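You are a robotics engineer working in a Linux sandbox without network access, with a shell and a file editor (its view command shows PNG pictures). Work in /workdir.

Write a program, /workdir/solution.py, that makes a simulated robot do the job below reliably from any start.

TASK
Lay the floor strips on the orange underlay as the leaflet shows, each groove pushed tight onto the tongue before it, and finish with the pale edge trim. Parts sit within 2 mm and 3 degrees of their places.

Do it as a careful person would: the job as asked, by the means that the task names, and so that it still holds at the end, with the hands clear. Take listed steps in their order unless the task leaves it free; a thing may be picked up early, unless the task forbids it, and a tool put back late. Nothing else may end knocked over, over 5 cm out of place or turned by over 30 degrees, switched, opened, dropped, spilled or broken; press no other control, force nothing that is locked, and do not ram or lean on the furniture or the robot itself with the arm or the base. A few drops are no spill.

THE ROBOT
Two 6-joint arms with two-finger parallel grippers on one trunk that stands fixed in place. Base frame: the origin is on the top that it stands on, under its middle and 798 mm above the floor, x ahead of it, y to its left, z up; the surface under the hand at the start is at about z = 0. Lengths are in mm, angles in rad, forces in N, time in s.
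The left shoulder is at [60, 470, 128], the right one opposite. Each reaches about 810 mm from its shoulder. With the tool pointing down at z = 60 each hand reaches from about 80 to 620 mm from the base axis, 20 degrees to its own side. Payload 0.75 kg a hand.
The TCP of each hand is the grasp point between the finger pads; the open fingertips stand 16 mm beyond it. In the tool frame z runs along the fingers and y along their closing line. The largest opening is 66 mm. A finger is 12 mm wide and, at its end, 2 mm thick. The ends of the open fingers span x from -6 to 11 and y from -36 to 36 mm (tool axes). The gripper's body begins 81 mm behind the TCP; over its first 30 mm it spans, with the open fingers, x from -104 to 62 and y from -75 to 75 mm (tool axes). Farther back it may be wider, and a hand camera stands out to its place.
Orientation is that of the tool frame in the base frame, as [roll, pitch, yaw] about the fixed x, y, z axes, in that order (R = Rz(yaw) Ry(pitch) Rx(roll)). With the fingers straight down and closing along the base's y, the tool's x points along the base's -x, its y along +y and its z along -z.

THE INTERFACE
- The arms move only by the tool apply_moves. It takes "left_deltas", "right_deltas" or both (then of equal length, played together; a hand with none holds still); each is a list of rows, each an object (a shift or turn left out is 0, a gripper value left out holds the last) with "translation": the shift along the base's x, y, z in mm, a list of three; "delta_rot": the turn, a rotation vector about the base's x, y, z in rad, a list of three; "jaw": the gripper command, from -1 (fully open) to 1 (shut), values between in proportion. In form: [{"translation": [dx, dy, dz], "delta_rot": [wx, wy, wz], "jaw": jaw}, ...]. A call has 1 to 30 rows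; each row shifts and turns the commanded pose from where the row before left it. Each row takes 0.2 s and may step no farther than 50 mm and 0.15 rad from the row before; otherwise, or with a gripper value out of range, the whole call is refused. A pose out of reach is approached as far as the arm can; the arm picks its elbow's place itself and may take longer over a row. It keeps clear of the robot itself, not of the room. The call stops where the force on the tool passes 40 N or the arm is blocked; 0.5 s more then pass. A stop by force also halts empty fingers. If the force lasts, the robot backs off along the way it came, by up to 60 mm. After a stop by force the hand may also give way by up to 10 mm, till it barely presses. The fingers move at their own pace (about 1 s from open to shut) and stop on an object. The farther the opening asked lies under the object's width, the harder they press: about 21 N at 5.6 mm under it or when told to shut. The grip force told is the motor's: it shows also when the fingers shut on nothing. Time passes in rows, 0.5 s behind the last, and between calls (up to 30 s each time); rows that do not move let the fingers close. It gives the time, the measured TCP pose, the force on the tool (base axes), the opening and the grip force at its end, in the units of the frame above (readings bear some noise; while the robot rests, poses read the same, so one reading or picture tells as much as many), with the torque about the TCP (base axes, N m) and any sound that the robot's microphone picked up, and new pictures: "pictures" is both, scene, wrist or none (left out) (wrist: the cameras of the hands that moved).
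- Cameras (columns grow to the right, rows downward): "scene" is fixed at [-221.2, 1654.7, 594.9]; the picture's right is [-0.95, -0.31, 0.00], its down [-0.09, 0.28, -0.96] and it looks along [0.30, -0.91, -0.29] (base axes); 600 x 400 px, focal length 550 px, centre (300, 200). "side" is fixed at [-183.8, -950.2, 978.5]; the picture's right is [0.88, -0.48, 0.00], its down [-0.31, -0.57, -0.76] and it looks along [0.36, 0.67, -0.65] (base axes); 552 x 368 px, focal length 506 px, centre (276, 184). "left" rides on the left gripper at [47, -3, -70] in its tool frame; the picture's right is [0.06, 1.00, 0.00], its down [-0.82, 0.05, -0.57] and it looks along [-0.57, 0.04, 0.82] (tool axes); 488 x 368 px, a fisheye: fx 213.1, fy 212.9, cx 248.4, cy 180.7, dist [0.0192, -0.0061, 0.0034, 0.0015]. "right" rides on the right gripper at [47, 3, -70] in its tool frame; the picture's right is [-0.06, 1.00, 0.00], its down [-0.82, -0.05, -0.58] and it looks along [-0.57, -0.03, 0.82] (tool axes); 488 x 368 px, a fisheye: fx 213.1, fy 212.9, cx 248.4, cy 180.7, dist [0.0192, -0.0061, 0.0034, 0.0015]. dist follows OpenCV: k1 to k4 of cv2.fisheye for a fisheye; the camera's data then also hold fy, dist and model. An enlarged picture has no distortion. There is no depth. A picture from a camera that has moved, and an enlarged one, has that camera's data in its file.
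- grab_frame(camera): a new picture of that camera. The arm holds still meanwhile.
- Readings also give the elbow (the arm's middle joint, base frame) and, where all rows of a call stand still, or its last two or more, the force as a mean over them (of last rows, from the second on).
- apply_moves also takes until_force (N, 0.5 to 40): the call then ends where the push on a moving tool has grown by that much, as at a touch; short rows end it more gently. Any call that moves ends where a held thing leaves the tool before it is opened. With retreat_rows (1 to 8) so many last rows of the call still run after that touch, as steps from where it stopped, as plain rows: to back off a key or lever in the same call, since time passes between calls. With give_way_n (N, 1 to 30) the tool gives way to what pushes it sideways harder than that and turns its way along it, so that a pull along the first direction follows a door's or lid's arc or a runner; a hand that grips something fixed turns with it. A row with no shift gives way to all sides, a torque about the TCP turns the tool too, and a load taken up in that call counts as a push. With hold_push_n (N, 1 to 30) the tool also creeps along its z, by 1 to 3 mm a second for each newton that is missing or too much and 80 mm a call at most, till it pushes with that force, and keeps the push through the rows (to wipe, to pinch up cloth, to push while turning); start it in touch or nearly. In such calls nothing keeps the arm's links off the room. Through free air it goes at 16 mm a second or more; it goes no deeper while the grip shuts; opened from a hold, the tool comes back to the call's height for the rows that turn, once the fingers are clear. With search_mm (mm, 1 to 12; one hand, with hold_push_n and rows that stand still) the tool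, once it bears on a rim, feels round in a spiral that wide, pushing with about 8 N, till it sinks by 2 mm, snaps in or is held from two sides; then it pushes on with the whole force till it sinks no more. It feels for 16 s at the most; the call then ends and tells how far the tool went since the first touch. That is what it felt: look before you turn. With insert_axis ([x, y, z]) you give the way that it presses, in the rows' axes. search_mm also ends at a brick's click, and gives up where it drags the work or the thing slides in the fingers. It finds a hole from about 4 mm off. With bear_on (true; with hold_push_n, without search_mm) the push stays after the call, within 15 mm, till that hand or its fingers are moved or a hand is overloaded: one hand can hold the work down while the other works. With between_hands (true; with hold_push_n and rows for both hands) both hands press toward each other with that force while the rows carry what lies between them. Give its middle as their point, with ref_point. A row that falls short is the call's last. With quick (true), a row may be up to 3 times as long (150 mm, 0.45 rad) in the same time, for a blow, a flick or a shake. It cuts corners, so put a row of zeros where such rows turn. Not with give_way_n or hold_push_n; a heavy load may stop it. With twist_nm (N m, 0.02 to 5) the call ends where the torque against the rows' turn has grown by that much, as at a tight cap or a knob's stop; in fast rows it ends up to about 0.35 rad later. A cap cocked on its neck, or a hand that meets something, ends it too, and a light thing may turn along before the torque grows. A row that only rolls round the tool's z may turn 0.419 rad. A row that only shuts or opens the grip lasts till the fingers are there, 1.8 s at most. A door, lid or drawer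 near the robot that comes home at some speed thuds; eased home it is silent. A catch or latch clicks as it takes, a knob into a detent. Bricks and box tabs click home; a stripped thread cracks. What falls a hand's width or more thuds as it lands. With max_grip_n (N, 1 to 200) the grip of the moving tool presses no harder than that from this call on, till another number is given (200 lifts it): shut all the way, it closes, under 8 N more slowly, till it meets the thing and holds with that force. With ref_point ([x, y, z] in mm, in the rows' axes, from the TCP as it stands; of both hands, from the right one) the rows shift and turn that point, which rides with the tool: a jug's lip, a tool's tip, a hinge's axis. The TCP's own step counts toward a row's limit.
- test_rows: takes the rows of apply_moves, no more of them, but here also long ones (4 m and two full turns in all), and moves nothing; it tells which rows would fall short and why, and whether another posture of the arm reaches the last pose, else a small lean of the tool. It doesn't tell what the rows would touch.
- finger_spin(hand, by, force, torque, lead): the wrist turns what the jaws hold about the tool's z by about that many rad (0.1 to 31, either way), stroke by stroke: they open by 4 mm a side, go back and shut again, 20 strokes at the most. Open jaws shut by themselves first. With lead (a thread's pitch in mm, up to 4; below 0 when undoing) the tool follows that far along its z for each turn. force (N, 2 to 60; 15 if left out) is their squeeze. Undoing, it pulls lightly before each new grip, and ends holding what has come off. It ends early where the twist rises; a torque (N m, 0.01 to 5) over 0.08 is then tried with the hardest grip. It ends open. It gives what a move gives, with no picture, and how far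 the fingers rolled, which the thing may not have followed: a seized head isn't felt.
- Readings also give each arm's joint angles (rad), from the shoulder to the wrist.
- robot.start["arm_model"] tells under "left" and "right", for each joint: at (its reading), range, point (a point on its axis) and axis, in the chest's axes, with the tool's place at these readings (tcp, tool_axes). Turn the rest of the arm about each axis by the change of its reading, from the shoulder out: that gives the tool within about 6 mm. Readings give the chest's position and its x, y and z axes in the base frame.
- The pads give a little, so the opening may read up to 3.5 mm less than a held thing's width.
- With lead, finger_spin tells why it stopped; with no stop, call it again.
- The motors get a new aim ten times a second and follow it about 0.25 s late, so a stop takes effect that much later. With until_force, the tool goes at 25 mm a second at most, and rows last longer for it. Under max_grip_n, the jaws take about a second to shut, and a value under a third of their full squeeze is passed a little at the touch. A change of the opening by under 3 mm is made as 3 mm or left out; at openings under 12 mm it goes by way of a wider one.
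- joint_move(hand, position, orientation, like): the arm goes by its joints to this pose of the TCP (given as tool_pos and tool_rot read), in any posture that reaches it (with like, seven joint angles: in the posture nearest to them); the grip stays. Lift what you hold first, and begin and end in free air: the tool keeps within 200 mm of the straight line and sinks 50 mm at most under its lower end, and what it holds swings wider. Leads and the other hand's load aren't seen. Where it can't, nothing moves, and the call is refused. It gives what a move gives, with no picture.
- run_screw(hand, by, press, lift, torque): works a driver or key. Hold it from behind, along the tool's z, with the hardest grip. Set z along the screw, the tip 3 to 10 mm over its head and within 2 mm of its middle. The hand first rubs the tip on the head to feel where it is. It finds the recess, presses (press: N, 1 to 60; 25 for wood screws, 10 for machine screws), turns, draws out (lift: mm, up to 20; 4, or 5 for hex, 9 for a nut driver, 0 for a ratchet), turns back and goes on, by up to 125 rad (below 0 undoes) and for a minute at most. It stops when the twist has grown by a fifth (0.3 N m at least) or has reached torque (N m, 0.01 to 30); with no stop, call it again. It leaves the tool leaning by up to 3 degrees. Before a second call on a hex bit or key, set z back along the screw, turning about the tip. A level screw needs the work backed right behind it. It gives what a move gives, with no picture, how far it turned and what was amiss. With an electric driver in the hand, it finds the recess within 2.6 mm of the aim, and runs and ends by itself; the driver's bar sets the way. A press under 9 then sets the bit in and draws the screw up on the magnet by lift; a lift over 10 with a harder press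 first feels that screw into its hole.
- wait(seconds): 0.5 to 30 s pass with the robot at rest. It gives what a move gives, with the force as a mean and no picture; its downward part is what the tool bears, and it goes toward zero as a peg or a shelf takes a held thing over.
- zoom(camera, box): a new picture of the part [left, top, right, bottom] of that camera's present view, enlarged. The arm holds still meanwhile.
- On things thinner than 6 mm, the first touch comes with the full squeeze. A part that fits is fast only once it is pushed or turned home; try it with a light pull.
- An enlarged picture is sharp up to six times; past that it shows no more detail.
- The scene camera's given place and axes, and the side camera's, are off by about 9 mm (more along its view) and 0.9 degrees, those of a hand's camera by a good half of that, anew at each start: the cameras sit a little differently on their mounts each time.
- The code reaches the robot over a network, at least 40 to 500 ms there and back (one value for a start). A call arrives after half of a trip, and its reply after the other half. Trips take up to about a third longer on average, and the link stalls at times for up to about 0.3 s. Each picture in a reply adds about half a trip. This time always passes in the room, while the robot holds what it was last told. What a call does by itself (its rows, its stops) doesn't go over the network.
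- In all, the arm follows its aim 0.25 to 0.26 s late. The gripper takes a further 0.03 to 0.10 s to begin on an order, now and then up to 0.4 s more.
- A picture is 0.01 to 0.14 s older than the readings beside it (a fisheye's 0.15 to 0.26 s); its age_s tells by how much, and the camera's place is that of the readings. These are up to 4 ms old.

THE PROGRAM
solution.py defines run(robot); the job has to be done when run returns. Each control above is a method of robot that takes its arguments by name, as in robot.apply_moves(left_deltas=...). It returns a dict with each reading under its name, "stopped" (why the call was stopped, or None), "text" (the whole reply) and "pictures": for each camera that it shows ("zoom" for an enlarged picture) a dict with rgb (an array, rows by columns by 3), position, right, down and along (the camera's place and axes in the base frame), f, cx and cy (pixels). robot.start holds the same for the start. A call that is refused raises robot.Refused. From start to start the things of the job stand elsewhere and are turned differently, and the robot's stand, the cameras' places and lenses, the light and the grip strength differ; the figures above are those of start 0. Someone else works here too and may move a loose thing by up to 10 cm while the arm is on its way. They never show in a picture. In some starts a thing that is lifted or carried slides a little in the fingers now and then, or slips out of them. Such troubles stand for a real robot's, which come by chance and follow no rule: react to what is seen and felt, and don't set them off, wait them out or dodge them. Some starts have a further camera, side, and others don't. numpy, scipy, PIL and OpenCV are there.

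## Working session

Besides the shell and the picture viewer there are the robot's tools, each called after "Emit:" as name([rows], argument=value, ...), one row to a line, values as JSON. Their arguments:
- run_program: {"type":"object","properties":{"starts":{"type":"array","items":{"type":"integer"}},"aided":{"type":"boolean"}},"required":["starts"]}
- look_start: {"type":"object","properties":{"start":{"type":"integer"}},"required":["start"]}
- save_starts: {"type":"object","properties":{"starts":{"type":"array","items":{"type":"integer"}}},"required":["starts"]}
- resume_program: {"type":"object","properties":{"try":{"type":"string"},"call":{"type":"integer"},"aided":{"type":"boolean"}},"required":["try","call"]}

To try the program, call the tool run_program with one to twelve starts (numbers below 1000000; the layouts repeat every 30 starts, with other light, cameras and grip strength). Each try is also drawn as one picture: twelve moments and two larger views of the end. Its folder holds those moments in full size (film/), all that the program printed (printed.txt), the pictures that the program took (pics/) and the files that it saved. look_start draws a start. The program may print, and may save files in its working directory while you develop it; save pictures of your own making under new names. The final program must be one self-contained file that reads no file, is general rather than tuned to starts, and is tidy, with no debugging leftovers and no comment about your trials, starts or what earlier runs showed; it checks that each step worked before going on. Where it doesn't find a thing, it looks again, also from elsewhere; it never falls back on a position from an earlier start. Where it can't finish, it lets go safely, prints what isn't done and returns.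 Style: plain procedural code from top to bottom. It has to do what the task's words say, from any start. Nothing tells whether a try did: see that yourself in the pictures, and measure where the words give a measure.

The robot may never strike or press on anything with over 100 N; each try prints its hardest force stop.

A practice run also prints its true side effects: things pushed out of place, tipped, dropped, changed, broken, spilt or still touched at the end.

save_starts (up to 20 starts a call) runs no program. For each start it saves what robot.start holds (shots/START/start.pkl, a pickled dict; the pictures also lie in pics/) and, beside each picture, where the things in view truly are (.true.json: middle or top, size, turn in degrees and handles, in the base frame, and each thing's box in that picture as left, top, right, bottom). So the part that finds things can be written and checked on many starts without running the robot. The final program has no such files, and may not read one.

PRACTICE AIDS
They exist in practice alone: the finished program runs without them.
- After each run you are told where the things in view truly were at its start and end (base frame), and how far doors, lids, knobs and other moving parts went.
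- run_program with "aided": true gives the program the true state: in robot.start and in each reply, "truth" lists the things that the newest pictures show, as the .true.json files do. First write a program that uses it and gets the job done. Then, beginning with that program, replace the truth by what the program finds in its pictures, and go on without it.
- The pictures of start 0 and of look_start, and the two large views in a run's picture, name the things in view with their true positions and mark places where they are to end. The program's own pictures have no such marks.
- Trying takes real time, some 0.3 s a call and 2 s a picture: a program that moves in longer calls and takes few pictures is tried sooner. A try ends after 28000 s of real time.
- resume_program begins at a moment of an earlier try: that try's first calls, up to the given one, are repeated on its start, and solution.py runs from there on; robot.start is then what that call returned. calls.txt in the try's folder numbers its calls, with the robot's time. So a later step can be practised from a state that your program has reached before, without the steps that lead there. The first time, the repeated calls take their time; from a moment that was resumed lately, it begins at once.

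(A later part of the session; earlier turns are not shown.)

```bash
cd /workdir && ls -la . src dev runs | head -120 && cat src/a_head.py src/b_move.py
```

```text
.:
total 4024
drwxr-xr-x  8 agent agent    4096 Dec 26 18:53 .
drwxr-xr-x 22 root  root     4096 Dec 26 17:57 ..
drwxr-xr-x  2 agent agent    4096 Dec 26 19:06 dev
drwxr-xr-x  2 agent agent    4096 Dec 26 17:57 pics
drwxr-xr-x 30 agent agent    4096 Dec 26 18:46 runs
drwxr-xr-x 32 agent agent    4096 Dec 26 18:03 shots
-rw-r--r--  1 agent agent   10688 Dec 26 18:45 solution.py
drwxr-xr-x  2 agent agent    4096 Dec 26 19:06 src
drwxr-xr-x  3 agent agent    4096 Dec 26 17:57 start0
-rw-r--r--  1 agent agent  763099 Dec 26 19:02 v1.png
-rw-r--r--  1 agent agent 3308653 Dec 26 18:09 v2.png

dev:
total 176
drwxr-xr-x 2 agent agent  4096 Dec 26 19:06 .
drwxr-xr-x 8 agent agent  4096 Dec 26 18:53 ..
-rw-r--r-- 1 agent agent   447 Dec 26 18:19 an1.py
-rw-r--r-- 1 agent agent   761 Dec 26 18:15 an2.py
-rw-r--r-- 1 agent agent  1941 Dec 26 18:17 an3.py
-rw-r--r-- 1 agent agent  1431 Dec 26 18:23 an4.py
-rw-r--r-- 1 agent agent   553 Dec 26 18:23 an5.py
-rw-r--r-- 1 agent agent  1210 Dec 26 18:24 an6.py
-rw-r--r-- 1 agent agent  9102 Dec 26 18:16 ba.pkl
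-rw-r--r-- 1 agent agent  6694 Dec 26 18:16 ba.py
-rw-r--r-- 1 agent agent  8222 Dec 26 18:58 cal.pkl
-rw-r--r-- 1 agent agent   457 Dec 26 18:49 data.py
-rw-r--r-- 1 agent agent  1159 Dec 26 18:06 e1.py
-rw-r--r-- 1 agent agent  1013 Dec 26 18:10 e2.py
-rw-r--r-- 1 agent agent   702 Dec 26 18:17 e3.py
-rw-r--r-- 1 agent agent  1410 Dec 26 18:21 e4.py
-rw-r--r-- 1 agent agent  2453 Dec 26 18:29 e5.py
-rw-r--r-- 1 agent agent  2431 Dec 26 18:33 e6.py
-rw-r--r-- 1 agent agent  1463 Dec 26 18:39 e7.py
-rw-r--r-- 1 agent agent  2292 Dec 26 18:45 e8.py
-rw-r--r-- 1 agent agent  1251 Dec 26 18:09 kin_test.py
-rw-r--r-- 1 agent agent  8396 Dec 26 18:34 lib0.py
-rw-r--r-- 1 agent agent   788 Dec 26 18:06 sheet.py
-rw-r--r-- 1 agent agent 28018 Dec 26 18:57 t1.pkl
-rw-r--r-- 1 agent agent  1638 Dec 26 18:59 t1.py
-rw-r--r-- 1 agent agent  1377 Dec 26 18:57 t2.py
-rw-r--r-- 1 agent agent  1746 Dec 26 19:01 t3.py
-rw-r--r-- 1 agent agent   637 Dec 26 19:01 t4.py
-rw-r--r-- 1 agent agent  1110 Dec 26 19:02 t5.py
-rw-r--r-- 1 agent agent   945 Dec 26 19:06 t6.py
-rw-r--r-- 1 agent agent   216 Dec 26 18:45 truth.py

runs:
total 120
drwxr-xr-x 30 agent agent 4096 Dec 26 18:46 .
drwxr-xr-x  8 agent agent 4096 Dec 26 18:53 ..
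drwxr-xr-x  3 agent agent 4096 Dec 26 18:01 002_start1
drwxr-xr-x  4 agent agent 4096 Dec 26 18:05 004_start0
drwxr-xr-x  4 agent agent 4096 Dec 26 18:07 005_start0
drwxr-xr-x  4 agent agent 4096 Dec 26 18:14 006_start2
drwxr-xr-x  4 agent agent 4096 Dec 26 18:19 007_start2
drwxr-xr-x  4 agent agent 4096 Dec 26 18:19 007_start3
drwxr-xr-x  4 agent agent 4096 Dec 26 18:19 007_start6
drwxr-xr-x  4 agent agent 4096 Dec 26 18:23 008_start2
drwxr-xr-x  4 agent agent 4096 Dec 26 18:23 008_start3
drwxr-xr-x  4 agent agent 4096 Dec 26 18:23 008_start6
drwxr-xr-x  4 agent agent 4096 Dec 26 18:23 008_start7
drwxr-xr-x  4 agent agent 4096 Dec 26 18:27 009_start2
drwxr-xr-x  4 agent agent 4096 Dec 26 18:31 010_start2
drwxr-xr-x  4 agent agent 4096 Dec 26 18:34 011_start2
drwxr-xr-x  4 agent agent 4096 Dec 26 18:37 012_start2
drwxr-xr-x  4 agent agent 4096 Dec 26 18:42 013_start2
drwxr-xr-x  4 agent agent 4096 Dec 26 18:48 014_start1
drwxr-xr-x  4 agent agent 4096 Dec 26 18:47 014_start15
drwxr-xr-x  4 agent agent 4096 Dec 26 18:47 014_start18
drwxr-xr-x  4 agent agent 4096 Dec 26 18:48 014_start21
drwxr-xr-x  4 agent agent 4096 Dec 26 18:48 014_start23
drwxr-xr-x  4 agent agent 4096 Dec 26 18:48 014_start27
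drwxr-xr-x  4 agent agent 4096 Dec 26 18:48 014_start4
drwxr-xr-x  4 agent agent 4096 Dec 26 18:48 014_start49
drwxr-xr-x  4 agent agent 4096 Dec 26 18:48 014_start5
drwxr-xr-x  4 agent agent 4096 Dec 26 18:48 014_start7
drwxr-xr-x  4 agent agent 4096 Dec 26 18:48 014_start8
drwxr-xr-x  4 agent agent 4096 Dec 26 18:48 014_start9

src:
total 40
drwxr-xr-x 2 agent agent 4096 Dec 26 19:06 .
drwxr-xr-x 8 agent agent 4096 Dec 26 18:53 ..
-rw-r--r-- 1 agent agent 3918 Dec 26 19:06 a_head.py
-rw-r--r-- 1 agent agent 5214 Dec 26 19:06 b_move.py
-rw-r--r-- 1 agent agent 6773 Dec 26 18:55 c_view.py
-rw-r--r-- 1 agent agent 6242 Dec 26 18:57 d_bay.py
-rw-r--r-- 1 agent agent 3668 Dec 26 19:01 e_part.py
"""Lays the strip floor in the sample bay, row by row, and finishes it with the edge trim.

Poses are 4x4 matrices in the base frame (mm).  The frame of the bay lies on the underlay, with x
along the rows and y toward the back wall.  The frame of a part lies in the middle of its top face,
with x along its length and y toward its groove, so a laid part is turned just as the bay is.
"""
import cv2
import numpy as np
from scipy import ndimage
from scipy.optimize import least_squares
from scipy.spatial.transform import Rotation

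# The parts and the bay.
LENGTH = {"long": 140.0, "short": 70.0, "trim": 280.0}
WIDTH = {"long": 44.0, "short": 44.0, "trim": 28.0}
TONGUE = {"long": 6.0, "short": 6.0, "trim": 0.0}
THICK = 15.0
ROWS = [["long", "long"], ["short", "long", "short"], ["long", "long"], ["short", "long", "short"], ["trim"]]
BOARD_Z, UNDERLAY_Z = 9.0, 32.0
BAY_X, BAY_Y, RAIL_X, RAIL_Z, WALL_Y, WALL_Z, STARTER_Y = 156.0, 132.5, 141.0, 9.0, 118.0, 30.0, 93.0
SLOT_PITCH, SLOT_HALF = 56.0, 4.0
SLOTS = [[(-123.5, -25.0), (-6.0, 85.5)], [(-123.5, -80.0), (-61.5, 40.0)]]

# The robot.
HANDS = ("right", "left")
SIDE = {"right": -1, "left": 1}
UPPER_ARM, FOREARM, HAND_LENGTH, FINGER_TIP = np.array([59.5, 0.0, 300.0]), 300.0, 199.75, 16.0
MAX_REACH = 588.0
CLEAR_Z = 105.0
JOINT_LOW = np.array([-2.4, -1.5, 0.2, -2.9, -1.7, -2.95])
JOINT_HIGH = np.array([2.4, 1.5, 2.6, 2.9, 2.1, 2.95])


# ---------------------------------------------------------------- poses

def shift(x=0.0, y=0.0, z=0.0):
    pose = np.eye(4)
    pose[:3, 3] = x, y, z
    return pose


def turn(x=0.0, y=0.0, z=0.0):
    pose = np.eye(4)
    pose[:3, :3] = cv2.Rodrigues(np.array([x, y, z], float))[0]
    return pose


def nudge(six):
    """The pose of three shifts and a rotation vector."""
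    return shift(*six[:3]) @ turn(*six[3:])


def difference(start, end):
    """The three shifts and the rotation vector that lead from start to end, in the axes of start."""
    step = np.linalg.inv(start) @ end
    return np.r_[step[:3, 3], Rotation.from_matrix(step[:3, :3]).as_rotvec()]


def carry(pose, points):
    return np.asarray(points, float) @ pose[:3, :3].T + pose[:3, 3]


def heading(pose):
    return np.arctan2(pose[1, 0], pose[0, 0])


def level(pose, z):
    """The pose laid flat at the height z."""
    return shift(pose[0, 3], pose[1, 3], z) @ turn(z=heading(pose))


def box(x, y, z):
    """The eight corners of a box that is given by its three ranges."""
    return np.array([[a, b, c] for a in x for b in y for c in z], float)


DOWN = turn(y=np.pi)


# ---------------------------------------------------------------- kinematics

def shoulder(hand):
    return np.array([60.0, 470.0 * SIDE[hand], 128.0])


def forward(hand, q):
    upper = shift(*shoulder(hand)) @ turn(z=q[0]) @ turn(y=q[1])
    wrist = upper @ shift(*UPPER_ARM) @ turn(y=q[2]) @ shift(z=FOREARM)
    return wrist @ turn(z=q[3]) @ turn(y=q[4]) @ turn(z=q[5]) @ shift(z=HAND_LENGTH)


def wrist_reach(hand, pose):
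    return pose[:3, 3] - HAND_LENGTH * pose[:3, 2] - shoulder(hand)


def inverse(hand, pose):
    wrist = wrist_reach(hand, pose)
    upper, crank = np.linalg.norm(UPPER_ARM), np.arctan2(UPPER_ARM[0], UPPER_ARM[2])
    bend = np.arccos(np.clip((wrist @ wrist - upper ** 2 - FOREARM ** 2) / (2 * upper * FOREARM), -1, 1))
    swing = np.arctan2(wrist[1], wrist[0])
    lift = np.arctan2(np.hypot(*wrist[:2]), wrist[2]) - np.arctan2(FOREARM * np.sin(bend), upper + FOREARM * np.cos(bend))
    rest = (turn(z=swing) @ turn(y=lift + bend)).T[:3, :3] @ pose[:3, :3]
    return np.array([swing, lift - crank, bend + crank, np.arctan2(rest[1, 2], rest[0, 2]),
                     np.arccos(np.clip(rest[2, 2], -1, 1)), np.arctan2(rest[2, 1], -rest[2, 0])])


def read_pose(reply, hand):
    pose = shift(*reply[hand + "_tool_pos"])
    pose[:3, :3] = Rotation.from_euler("xyz", reply[hand + "_tool_rot"]).as_matrix()
    return pose


# ---------------------------------------------------------------- moving the arms

def joints(job, hand):
    """The true joint angles."""
    return inverse(hand, read_pose(job["reply"], hand)) + job["arms"][hand]["offsets"]


def tool(job, hand):
    """The true pose of the TCP."""
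    return forward(hand, joints(job, hand))


def opening(job, hand):
    return job["reply"][hand + "_opening"]


def slack(q):
    """How far each joint sags from its command, and how far friction lets it trail on either side of that."""
    upper, fore = turn(y=q[1])[:3, :3], turn(y=q[1] + q[2])[:3, :3]
    wrist = fore @ turn(z=q[3])[:3, :3]
    fingers = (wrist @ turn(y=q[4])[:3, :3])[:, 2]
    lever = (1.8 * (upper @ UPPER_ARM)[0] + FOREARM * fore[0, 2] + 60 * fingers[0]) / 600
    moment = np.cross(fingers, [0, 0, -1])
    sag = np.array([0, 3 + 19 * lever, 3, 9 * moment @ fore[:, 2], 3 + 6 * moment @ wrist[:, 1], 0])
    return sag / 1000, np.array([3.5, 10 + 10.5 * abs(lever), 10, 3, 5, 4.5]) / 1000


def play(job, hand, rows):
    """Plays rows; tells whether they all ran.  After a stop the commanded pose is no longer known exactly."""
    for first in range(0, len(rows), 30):
        job["reply"] = job["robot"].apply_moves(**{hand + "_deltas": rows[first:first + 30]})
        if job["reply"]["stopped"] or "out of reach" in job["reply"]["text"]:
            job["arms"][hand].update(command=read_pose(job["reply"], hand), goal=joints(job, hand), known=False)
            return False
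    return True


def jaw_for(width):
    return float(np.clip(1 - width / 33.0, -1, 1))


def set_jaws(job, hand, width):
    play(job, hand, [{"jaw": jaw_for(width)}])


def swing(job, hand, goal):
    """Goes through free air by the joints, which also makes the commanded pose known."""
    arm = job["arms"][hand]
    command = forward(hand, inverse(hand, goal) - arm["offsets"])
    job["reply"] = job["robot"].joint_move(hand=hand, position=command[:3, 3].tolist(), like=job["reply"][hand + "_joint angles"],
                                           orientation=Rotation.from_matrix(command[:3, :3]).as_euler("xyz").tolist())
    arm.update(command=command, goal=inverse(hand, goal), known=True)


def move(job, hand, goal, step=35.0, touching=False, width=None):
    """Goes straight to a true pose, step mm a row, leading each joint by what its sag and friction take.

    A move that may touch something goes on from the last goal; a free one corrects and learns from what is read.
    """
    arm = job["arms"][hand]
    first, last = arm["goal"] if touching else joints(job, hand), inverse(hand, goal)
    start = forward(hand, first)
    count = int(max(np.linalg.norm(goal[:3, 3] - start[:3, 3]) / step, np.abs(last - first)[3:].max() / 0.13)) + 1
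    rows, before = [], first
    for share in np.linspace(0, 1, count + 1)[1:]:
        between = start + share * (goal - start)
        between[:3, 2] /= np.linalg.norm(between[:3, 2])
        q = np.r_[inverse(hand, between)[:5], first[5] + share * (last[5] - first[5])]
        way = np.clip((q - before) * count / 0.002, -1, 1)
        sag, friction = slack(q)
        lead = way * friction - sag + arm["lead"][0] * (1 - way) / 2 + arm["lead"][1] * (1 + way) / 2
        command = forward(hand, q + lead - arm["offsets"])
        translation = command[:3, 3] - arm["command"][:3, 3]
        rotation = Rotation.from_matrix(command[:3, :3] @ arm["command"][:3, :3].T).as_rotvec()
        parts = int(max(np.linalg.norm(translation) / 49.5, np.linalg.norm(rotation) / 0.149)) + 1
        rows += [{"translation": (translation / parts).tolist(), "delta_rot": (rotation / parts).tolist()} for _ in range(parts)]
        arm["command"], before = command, q
    if width is not None:
        rows[0]["jaw"] = jaw_for(width)
    arm["goal"] = last
    if not play(job, hand, rows):
        return False
    if arm["known"] and not touching:
        miss = np.clip(last - joints(job, hand), -0.006, 0.006)
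        arm["lead"] = np.clip(arm["lead"] + 0.6 * miss * np.array([way == -1, way == 1]), -0.015, 0.015)
    return True


def raised(pose, z):
    """The pose, lifted to the height z if it is lower."""
    return shift(z=max(z - pose[2, 3], 0)) @ pose


def travel(job, hand, goal, width=None):
    """Goes up, over and down to a pose, with the other hand out of the way; tells whether it got there."""
    for other in HANDS:
        if other != hand and not job["arms"][other]["parked"]:
            park(job, other)
    job["arms"][hand]["parked"] = False
    if tool(job, hand)[2, 3] < CLEAR_Z - 12 and not move(job, hand, raised(tool(job, hand), CLEAR_Z), 20):
        return False
    if not job["arms"][hand]["known"]:
        swing(job, hand, raised(tool(job, hand), CLEAR_Z + 20))
    if goal[2, 3] < CLEAR_Z - 12:
        return move(job, hand, raised(goal, CLEAR_Z), width=width) and move(job, hand, goal, 20)
    return move(job, hand, goal, width=width)


def park(job, hand):
    """Takes a hand up and out to its own side."""
    if tool(job, hand)[2, 3] < CLEAR_Z - 12:
        move(job, hand, raised(tool(job, hand), CLEAR_Z), 20)
    swing(job, hand, shift(270, 400 * SIDE[hand], 220) @ DOWN)
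    job["arms"][hand]["parked"] = True
```

```bash
cd /workdir && cat src/c_view.py src/d_bay.py src/e_part.py
```

```text
# ---------------------------------------------------------------- pictures

def project(view, points):
    """The pixels at which a view shows points of the base frame."""
    lens = view["picture"]
    x, y, z = np.moveaxis((np.asarray(points, float) - view["camera"][:3, 3]) @ view["camera"][:3, :3], -1, 0)
    if lens.get("model") == "fisheye":
        radius = np.maximum(np.hypot(x, y), 1e-9)
        angle = np.minimum(np.arctan2(radius, z), 1.6)
        scale = angle * np.polyval([*lens["dist"][::-1], 1.0], angle ** 2) / radius
    else:
        scale = 1 / np.maximum(z, 1e-3)
    return np.stack([lens["cx"] - 0.5 + lens["f"] * x * scale,
                     lens["cy"] - 0.5 + lens.get("fy", lens["f"]) * y * scale], -1)


def sample(image, pixels):
    grid = pixels.reshape(len(pixels), -1, 2).astype(np.float32)
    return cv2.remap(image, grid, None, cv2.INTER_LINEAR).reshape(pixels.shape[:-1] + image.shape[2:])


def hide(view, corners):
    """Marks what lies behind a convex body as not to be used."""
    share = np.linspace(0, 1, 9)[:, None, None, None]
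    outline = project(view, corners[:, None] * share + corners[None] * (1 - share)).reshape(-1, 2)
    cv2.fillConvexPoly(view["clear"], cv2.convexHull(np.clip(outline, -4000, 4000).astype(np.int32)), 0)


def make_view(arm, picture, reading, opening):
    """A picture of a hand's camera, with the true place of that camera and a mask of the pixels that show the room."""
    told = shift(*picture["position"])
    told[:3, :3] = Rotation.from_matrix(np.c_[picture["right"], picture["down"], picture["along"]]).as_matrix()
    q = inverse(arm["hand"], reading)
    tool = forward(arm["hand"], q + arm["offsets"])
    mount = np.linalg.inv(reading) @ told
    view = {"picture": picture, "q": q, "mount": mount, "tool": tool, "camera": tool @ arm["mount_error"] @ mount,
            "image": cv2.GaussianBlur(picture["rgb"].astype(np.float32), (0, 0), 0.7)}
    rows, columns = np.indices(picture["rgb"].shape[:2])
    inside = np.ones(rows.shape, bool)
    if picture.get("model") == "fisheye":
        inside = np.hypot(columns - picture["cx"], rows - picture["cy"]) < 1.05 * picture["f"]
    view["clear"] = np.pad(inside[2:-2, 2:-2], 2).astype(np.uint8)
    for side in (-1, 1):
        inner = side * (opening / 2 - 1.5)
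        tip = box((-8, 8), (inner, inner + side * 5), (FINGER_TIP + 2,))
        root = box((-30, 18), (inner, inner + side * 45), (-58,))
        hide(view, carry(tool, np.r_[tip, root]))
    return view


# ---------------------------------------------------------------- fitting models to edges

ORANGE, BRIGHT, FACE = (1.2, -1.5, 0.0), (0.58, 0.58, 0.58), (0.0, 0.0, 0.0)


def edge(start, end, outward, colour, spacing=10.0):
    """Sites along an edge of a model: place, half step along it, outward direction, and the colour that falls off outward.

    With the colour FACE the edge is the first change of any kind that is met on the way out of an even face.
    """
    start, end = np.array(start, float), np.array(end, float)
    count = max(1, int(round(np.linalg.norm(end - start) / spacing)))
    step = (end - start) / count
    return [np.r_[start + step * (k + 0.5), step / 2, outward, colour] for k in range(count)]


def find_edges(view, pose, sites, reach):
    """Looks across each site, as far as reach (mm), for its edge.  Gives what was seen, and the pixel, normal and strength."""
    points = carry(pose, sites[:, :3])
    pixels = project(view, points)
    along = project(view, points + sites[:, 3:6] @ pose[:3, :3].T) - pixels
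    outward = project(view, points + sites[:, 6:9] @ pose[:3, :3].T) - pixels
    normal = along[:, ::-1] * [-1, 1] / np.maximum(np.linalg.norm(along, axis=1, keepdims=True), 1e-9)
    scale = (normal * outward).sum(1)
    normal *= np.sign(scale)[:, None]
    span = np.clip(np.abs(scale) * reach, 2.0, 40.0)
    steps = np.linspace(-1, 1, 41) * (span[:, None] + 1.5)
    lines = pixels[:, None] + np.linspace(-0.8, 0.8, 5)[:, None] * along[:, None]
    probes = lines[:, :, None] + steps[:, None, :, None] * normal[:, None, None]
    seen = sample(view["clear"], probes[:, :, 17:24]).all((1, 2)) & (np.abs(scale) > 0.25)
    colours = sample(view["image"], probes).mean(1)
    usable = sample(view["clear"], probes).all(1)
    brightness = colours.mean((1, 2))[:, None] + 12
    fall = -np.gradient(colours, axis=1) / (brightness * (steps[:, 1:2] - steps[:, :1]))[..., None]
    strength = np.einsum("nmc,nc->nm", fall, sites[:, 9:12])
    face = ~sites[:, 9:12].any(1)
    change = np.linalg.norm(fall - 0.6 * fall.mean(2, keepdims=True), axis=2) * 2
    strength[face] = change[face]
    peaks = (strength == ndimage.maximum_filter1d(strength, 3, axis=1)) & ndimage.minimum_filter1d(usable, 3, axis=1)
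    peaks[:, [0, -1]] = False
    worth = np.where(peaks, strength, 0)
    worth[face] = (worth - 0.0 * np.maximum.accumulate(np.roll(worth, 1, axis=1), axis=1))[face]
    worth = np.maximum(worth, 0) ** 0.5 * np.exp(-0.5 * (steps / span[:, None]) ** 2)
    best = np.clip(worth.argmax(1), 1, 39)
    each = np.arange(len(sites))
    before, top, after = (strength[each, best + k] for k in (-1, 0, 1))
    between = np.clip(0.5 * (before - after) / np.minimum(before - 2 * top + after, -1e-9), -0.5, 0.5)
    offset = steps[each, best] + between * (steps[:, 1] - steps[:, 0])
    return seen, pixels + normal * offset[:, None], normal, np.where(seen & peaks[each, best], top, 0)


def fit(view, pose, sites, reaches, freedom):
    """Moves a model till its edges lie on those of the view; freedom is how far each of its six ways may be off.

    Gives the pose and, for each site, whether it was in view and whether it lies on an edge.
    """
    start = pose
    for reach in reaches:
        seen, found, normal, strength = find_edges(view, pose, sites, reach)
        trust = np.clip(strength / 0.03 - 0.3, 0, 1)
        for _ in range(4):
            points = carry(pose, sites[:, :3])
            pixels = project(view, points)
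            miss = ((pixels - found) * normal).sum(1)
            slope = np.stack([((project(view, points + 0.1 * axis) - pixels) * normal).sum(1) / 0.1 for axis in pose[:3, :3].T], 1)
            slack = np.maximum(0.3 * reach * np.linalg.norm(slope, axis=1), 0.5)
            weight = trust / (1 + (miss / slack) ** 2) ** 2 / slack ** 2
            jacobian = np.c_[slope, np.cross(sites[:, :3], slope)]
            stiffness = 1 / np.square(freedom)
            step = np.linalg.solve(jacobian.T @ (jacobian * weight[:, None]) + np.diag(stiffness),
                                   jacobian.T @ (weight * miss) + stiffness * difference(start, pose))
            pose = pose @ nudge(-step)
    return pose, seen, seen & (trust > 0.2) & (np.abs(miss) < 1.5 * slack)


# ---------------------------------------------------------------- the bay

def bay_sites(view, bay, front):
    """The edges of the bay that a view can show while the underlay is bare up to y = front."""
    eye = carry(np.linalg.inv(bay), view["camera"][:3, 3])
    front = front - 4 - THICK * max(eye[1] - front, 0) / max(eye[2] - THICK, 20)
    sites = edge((-135, -BAY_Y, 0), (135, -BAY_Y, 0), (0, -1, 0), ORANGE)
    for column in range(-2, 3):
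        x = column * SLOT_PITCH
        for near, far in SLOTS[column % 2]:
            for side in (-1, 1):
                sites += edge((x + side * SLOT_HALF, near + 5, 0), (x + side * SLOT_HALF, far - 5, 0), (-side, 0, 0), ORANGE, 14)
            sites += edge((x - 1, near, 0), (x + 1, near, 0), (0, 1, 0), ORANGE)
            sites += edge((x - 1, far, 0), (x + 1, far, 0), (0, -1, 0), ORANGE)
    for side in (-1, 1):
        z = RAIL_Z if side * eye[0] > RAIL_X else 0
        sites += edge((side * RAIL_X, -128, z), (side * RAIL_X, 80, z), (side, 0, 0), ORANGE)
    sites = [site for site in sites if site[1] < front]
    for side in (-1, 1):
        if side * eye[0] < BAY_X:
            sites += edge((side * BAY_X, -128, RAIL_Z), (side * BAY_X, 90, RAIL_Z), (side, 0, 0), BRIGHT)
    if eye[1] < BAY_Y:
        sites += edge((-150, BAY_Y, WALL_Z), (150, BAY_Y, WALL_Z), (0, 1, 0), BRIGHT)
    return np.array(sites)


def fit_bay(view, bay, front, reaches=(5, 3, 2), freedom=(10, 10, 10, 0.05, 0.05, 0.05)):
    """The pose of the bay near a guess, the share of its edges in view that were found, and their number."""
    pose, seen, found = fit(view, bay, bay_sites(view, bay, front), reaches, freedom)
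    return pose, found.sum() / max(seen.sum(), 30), found.sum()


def ground_grid(middle, half, z, step):
    """The points of a level square; its rows run along y and its columns along x."""
    x, y = np.meshgrid(*(np.arange(-half, half + step / 2, step) + m for m in middle[:2]))
    return np.stack([x, y, np.full(x.shape, float(z))], -1)


def orangeness(view, points):
    """How orange the view is at the points, and which of them it shows."""
    pixels = project(view, points)
    red, green, _ = np.moveaxis(sample(view["image"], pixels), -1, 0) + 8
    return (red - green) / (red + green), sample(view["clear"], pixels) > 0


def is_orange(points, front):
    """Which points of the bay's frame lie on bare underlay."""
    x, y = points[..., 0], points[..., 1]
    bare = (np.abs(x) < RAIL_X) & (y > -BAY_Y) & (y < front)
    for column in range(-2, 3):
        for near, far in SLOTS[column % 2]:
            bare &= (np.abs(x - column * SLOT_PITCH) > SLOT_HALF) | (y < near) | (y > far)
    return bare


def detail(values, known, step):
    """Keeps the changes over about a centimetre in a map with gaps."""
    known = known.astype(np.float32)
    fine, coarse = (cv2.GaussianBlur(values.astype(np.float32) * known, (0, 0), size / step)
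                    / (cv2.GaussianBlur(known, (0, 0), size / step) + 1e-3) for size in (3.0, 16.0))
    return (fine - coarse) * known


def bay_likeness(view, bay, front):
    """How well the orange in a view agrees with the bare underlay of a bay at this pose, from -1 to 1."""
    grid = ground_grid((0, 0), BAY_X, 0, 2.0)[12:-12]
    orange, known = orangeness(view, carry(bay, grid))
    seen, expected = detail(orange, known, 2.0), detail(is_orange(grid, front), known, 2.0)
    return (seen * expected).sum() / (np.linalg.norm(seen) * np.linalg.norm(expected) + 1e-9)


def search_bay(view, middle, front):
    """Finds the bay anywhere in a view by the pattern of its bare underlay.  Gives what fit_bay gives."""
    step, half = 3.0, 180.0
    grid = ground_grid(middle, 360.0, UNDERLAY_Z, step)
    seen = detail(*orangeness(view, grid), step)
    guesses = []
    for angle in np.arange(0, 2 * np.pi, np.radians(4)):
        points = carry(turn(z=-angle), ground_grid((0, 0), half, 0, step))
        known = (np.abs(points[..., 0]) < BAY_X) & (np.abs(points[..., 1]) < BAY_Y + 12)
        score = cv2.matchTemplate(seen, detail(is_orange(points, front), known, step), cv2.TM_CCORR)
        for row, column in np.argwhere(score == ndimage.maximum_filter(score, 9)):
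            guesses.append((score[row, column], shift(*grid[row + int(half / step), column + int(half / step)]) @ turn(z=angle)))
    tried = []
    for _, guess in sorted(guesses, key=lambda entry: -entry[0])[:150]:
        if len(tried) < 12 and all(np.linalg.norm(difference(other, guess) * [1, 1, 1, 100, 100, 100]) > 18 for other in tried):
            tried.append(guess)
    best = best_bay(view, tried, front)[0]
    return best_bay(view, [best @ way @ shift(y=y) for way in (np.eye(4), shift(y=front - BAY_Y) @ turn(z=np.pi))
                           for y in (0, -10, 10, -22, 22)], front)


def best_bay(view, guesses, front):
    """Fits the bay from each rough guess and keeps the likeliest fit."""
    fits = [fit_bay(view, guess, front, (12, 9, 6, 4, 3, 2), (25, 25, 15, 0.08, 0.08, 0.1)) for guess in guesses]
    return max(fits, key=lambda result: bay_likeness(view, result[0], front) * result[2] ** 0.25)


def calibrate(arms, sightings, bay):
    """Finds the joint offsets and camera mounts with which all sightings show the bay at one place; gives that place."""
    corners = box((-100, 100), (-100, 100), (0,))
    spread = np.tile(np.r_[[0.03] * 6, [3.5] * 3, [0.008] * 3], 2)

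    def misses(values):
        place = level(bay, UNDERLAY_Z) @ nudge([*values[24:26], 0, 0, 0, values[26]])
        errors = dict(zip(HANDS, (values[:24] * spread).reshape(2, 12)))
        seen = [forward(hand, view["q"] + errors[hand][:6]) @ nudge(errors[hand][6:]) @ view["mount"]
                @ np.linalg.inv(view["camera"]) @ pose for hand, view, pose in sightings]
        return np.r_[np.ravel([carry(pose, corners) - carry(place, corners) for pose in seen]), values[:24]]

    values = least_squares(misses, np.zeros(27), loss="soft_l1", f_scale=1.5, ftol=1e-4, x_scale="jac").x
    for hand, errors in zip(HANDS, (values[:24] * spread).reshape(2, 12)):
        arms[hand]["offsets"], arms[hand]["mount_error"] = errors[:6], nudge(errors[6:])
    return level(bay, UNDERLAY_Z) @ nudge([*values[24:26], 0, 0, 0, values[26]])


# ---------------------------------------------------------------- the parts

def part_box(kind, margin=0.0):
    half = LENGTH[kind] / 2 + margin
    return box((-half, half), (-WIDTH[kind] / 2 - TONGUE[kind] - margin, WIDTH[kind] / 2 + margin), (-THICK, 0))


def part_sites(kind):
    """The four edges of a part's top face."""
    x, y = LENGTH[kind] / 2, WIDTH[kind] / 2
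    sites = []
    for side in (-1, 1):
        sites += edge((3 - x, side * y, 0), (x - 3, side * y, 0), (0, side, 0), FACE, 8)
        sites += edge((side * x, 3 - y, 0), (side * x, y - 3, 0), (side, 0, 0), FACE, 5)
    return np.array(sites)


def fit_part(view, kind, pose, reaches=(5, 3.5, 2.5, 1.5), freedom=(8, 8, 4, 0.08, 0.08, 0.15)):
    """The pose of a part near a guess, and how well the view bears it out, from 0 to 1."""
    sites = part_sites(kind)
    pose, seen, found = fit(view, pose, sites, reaches, freedom)
    sides = [sites[:, 6 + axis] == side for axis in (0, 1) for side in (-1, 1)]
    shares = [found[side].sum() / seen[side].sum() for side in sides if seen[side].sum() >= 3]
    if len(shares) < 3:
        return pose, 0.0
    return pose, (min(shares) + np.mean(shares)) / 2 * (0.35 + 0.1 * len(shares) + 0.25 * seen.mean())


def search_parts(view, middle, half, z):
    """Looks for even, wood-coloured rectangles of the parts' sizes about the height z.  Gives (score, kind, pose), best first."""
    step, rim = 1.25, 7.0
    grid = ground_grid(middle, half, z, step)
    pixels = project(view, grid)
    plan = cv2.GaussianBlur(np.log(sample(view["image"], pixels) + 12), (0, 0), 0.8)
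    slopes = np.array(np.gradient(plan, axis=(0, 1)))
    change = np.sqrt(np.square(slopes - 0.6 * slopes.mean(3, keepdims=True)).sum((0, 3)))
    wood = (plan[..., 0] - plan[..., 2] > 0.1) & (sample(view["clear"], pixels) > 0)
    guesses = []
    for limit in np.geomspace(0.05, 0.006, 8):
        even = cv2.morphologyEx(((change < limit) & wood).astype(np.uint8), cv2.MORPH_OPEN, np.ones((3, 3)))
        for outline in cv2.findContours(even, cv2.RETR_LIST, cv2.CHAIN_APPROX_SIMPLE)[0]:
            (column, row), sides, angle = cv2.minAreaRect(outline)
            length, width = max(sides) * step + rim, min(sides) * step + rim
            if length < 52 or cv2.contourArea(outline) < 0.72 * sides[0] * sides[1]:
                continue
            pose = shift(*grid[0, 0] + [column * step, row * step, 0]) @ turn(z=np.radians(angle + 90 * (sides[0] < sides[1])))
            for kind in LENGTH:
                spare = LENGTH[kind] - length
                if abs(width - WIDTH[kind]) < 9 and -14 < spare < 0.55 * LENGTH[kind]:
                    for x in [0] * (spare < 22) + [-spare / 2, spare / 2] * (spare > 10):
                        if not any(kind == other and np.linalg.norm(difference(known, pose @ shift(x))[:2]) < 3 for other, known in guesses):
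                            guesses.append((kind, pose @ shift(x)))
    fits = [(*fit_part(view, kind, pose), kind) for kind, pose in guesses]
    return best_apart([(score, kind, pose) for pose, score, kind in fits if score > 0.45])


def overlap(kind, pose, other_kind, other):
    """Whether two parts would lie partly in the same place."""
    core = np.linspace((10 - LENGTH[kind] / 2, 0, 0), (LENGTH[kind] / 2 - 10, 0, 0), 12)
    x, y, _ = np.abs(carry(np.linalg.inv(other) @ pose, core)).T
    return ((x < LENGTH[other_kind] / 2) & (y < WIDTH[other_kind] / 2 + 6)).any()


def best_apart(found):
    kept = []
    for entry in sorted(found, key=lambda entry: -entry[0]):
        if not any(overlap(*entry[1:], *other[1:]) for other in kept):
            kept.append(entry)
    return kept
```

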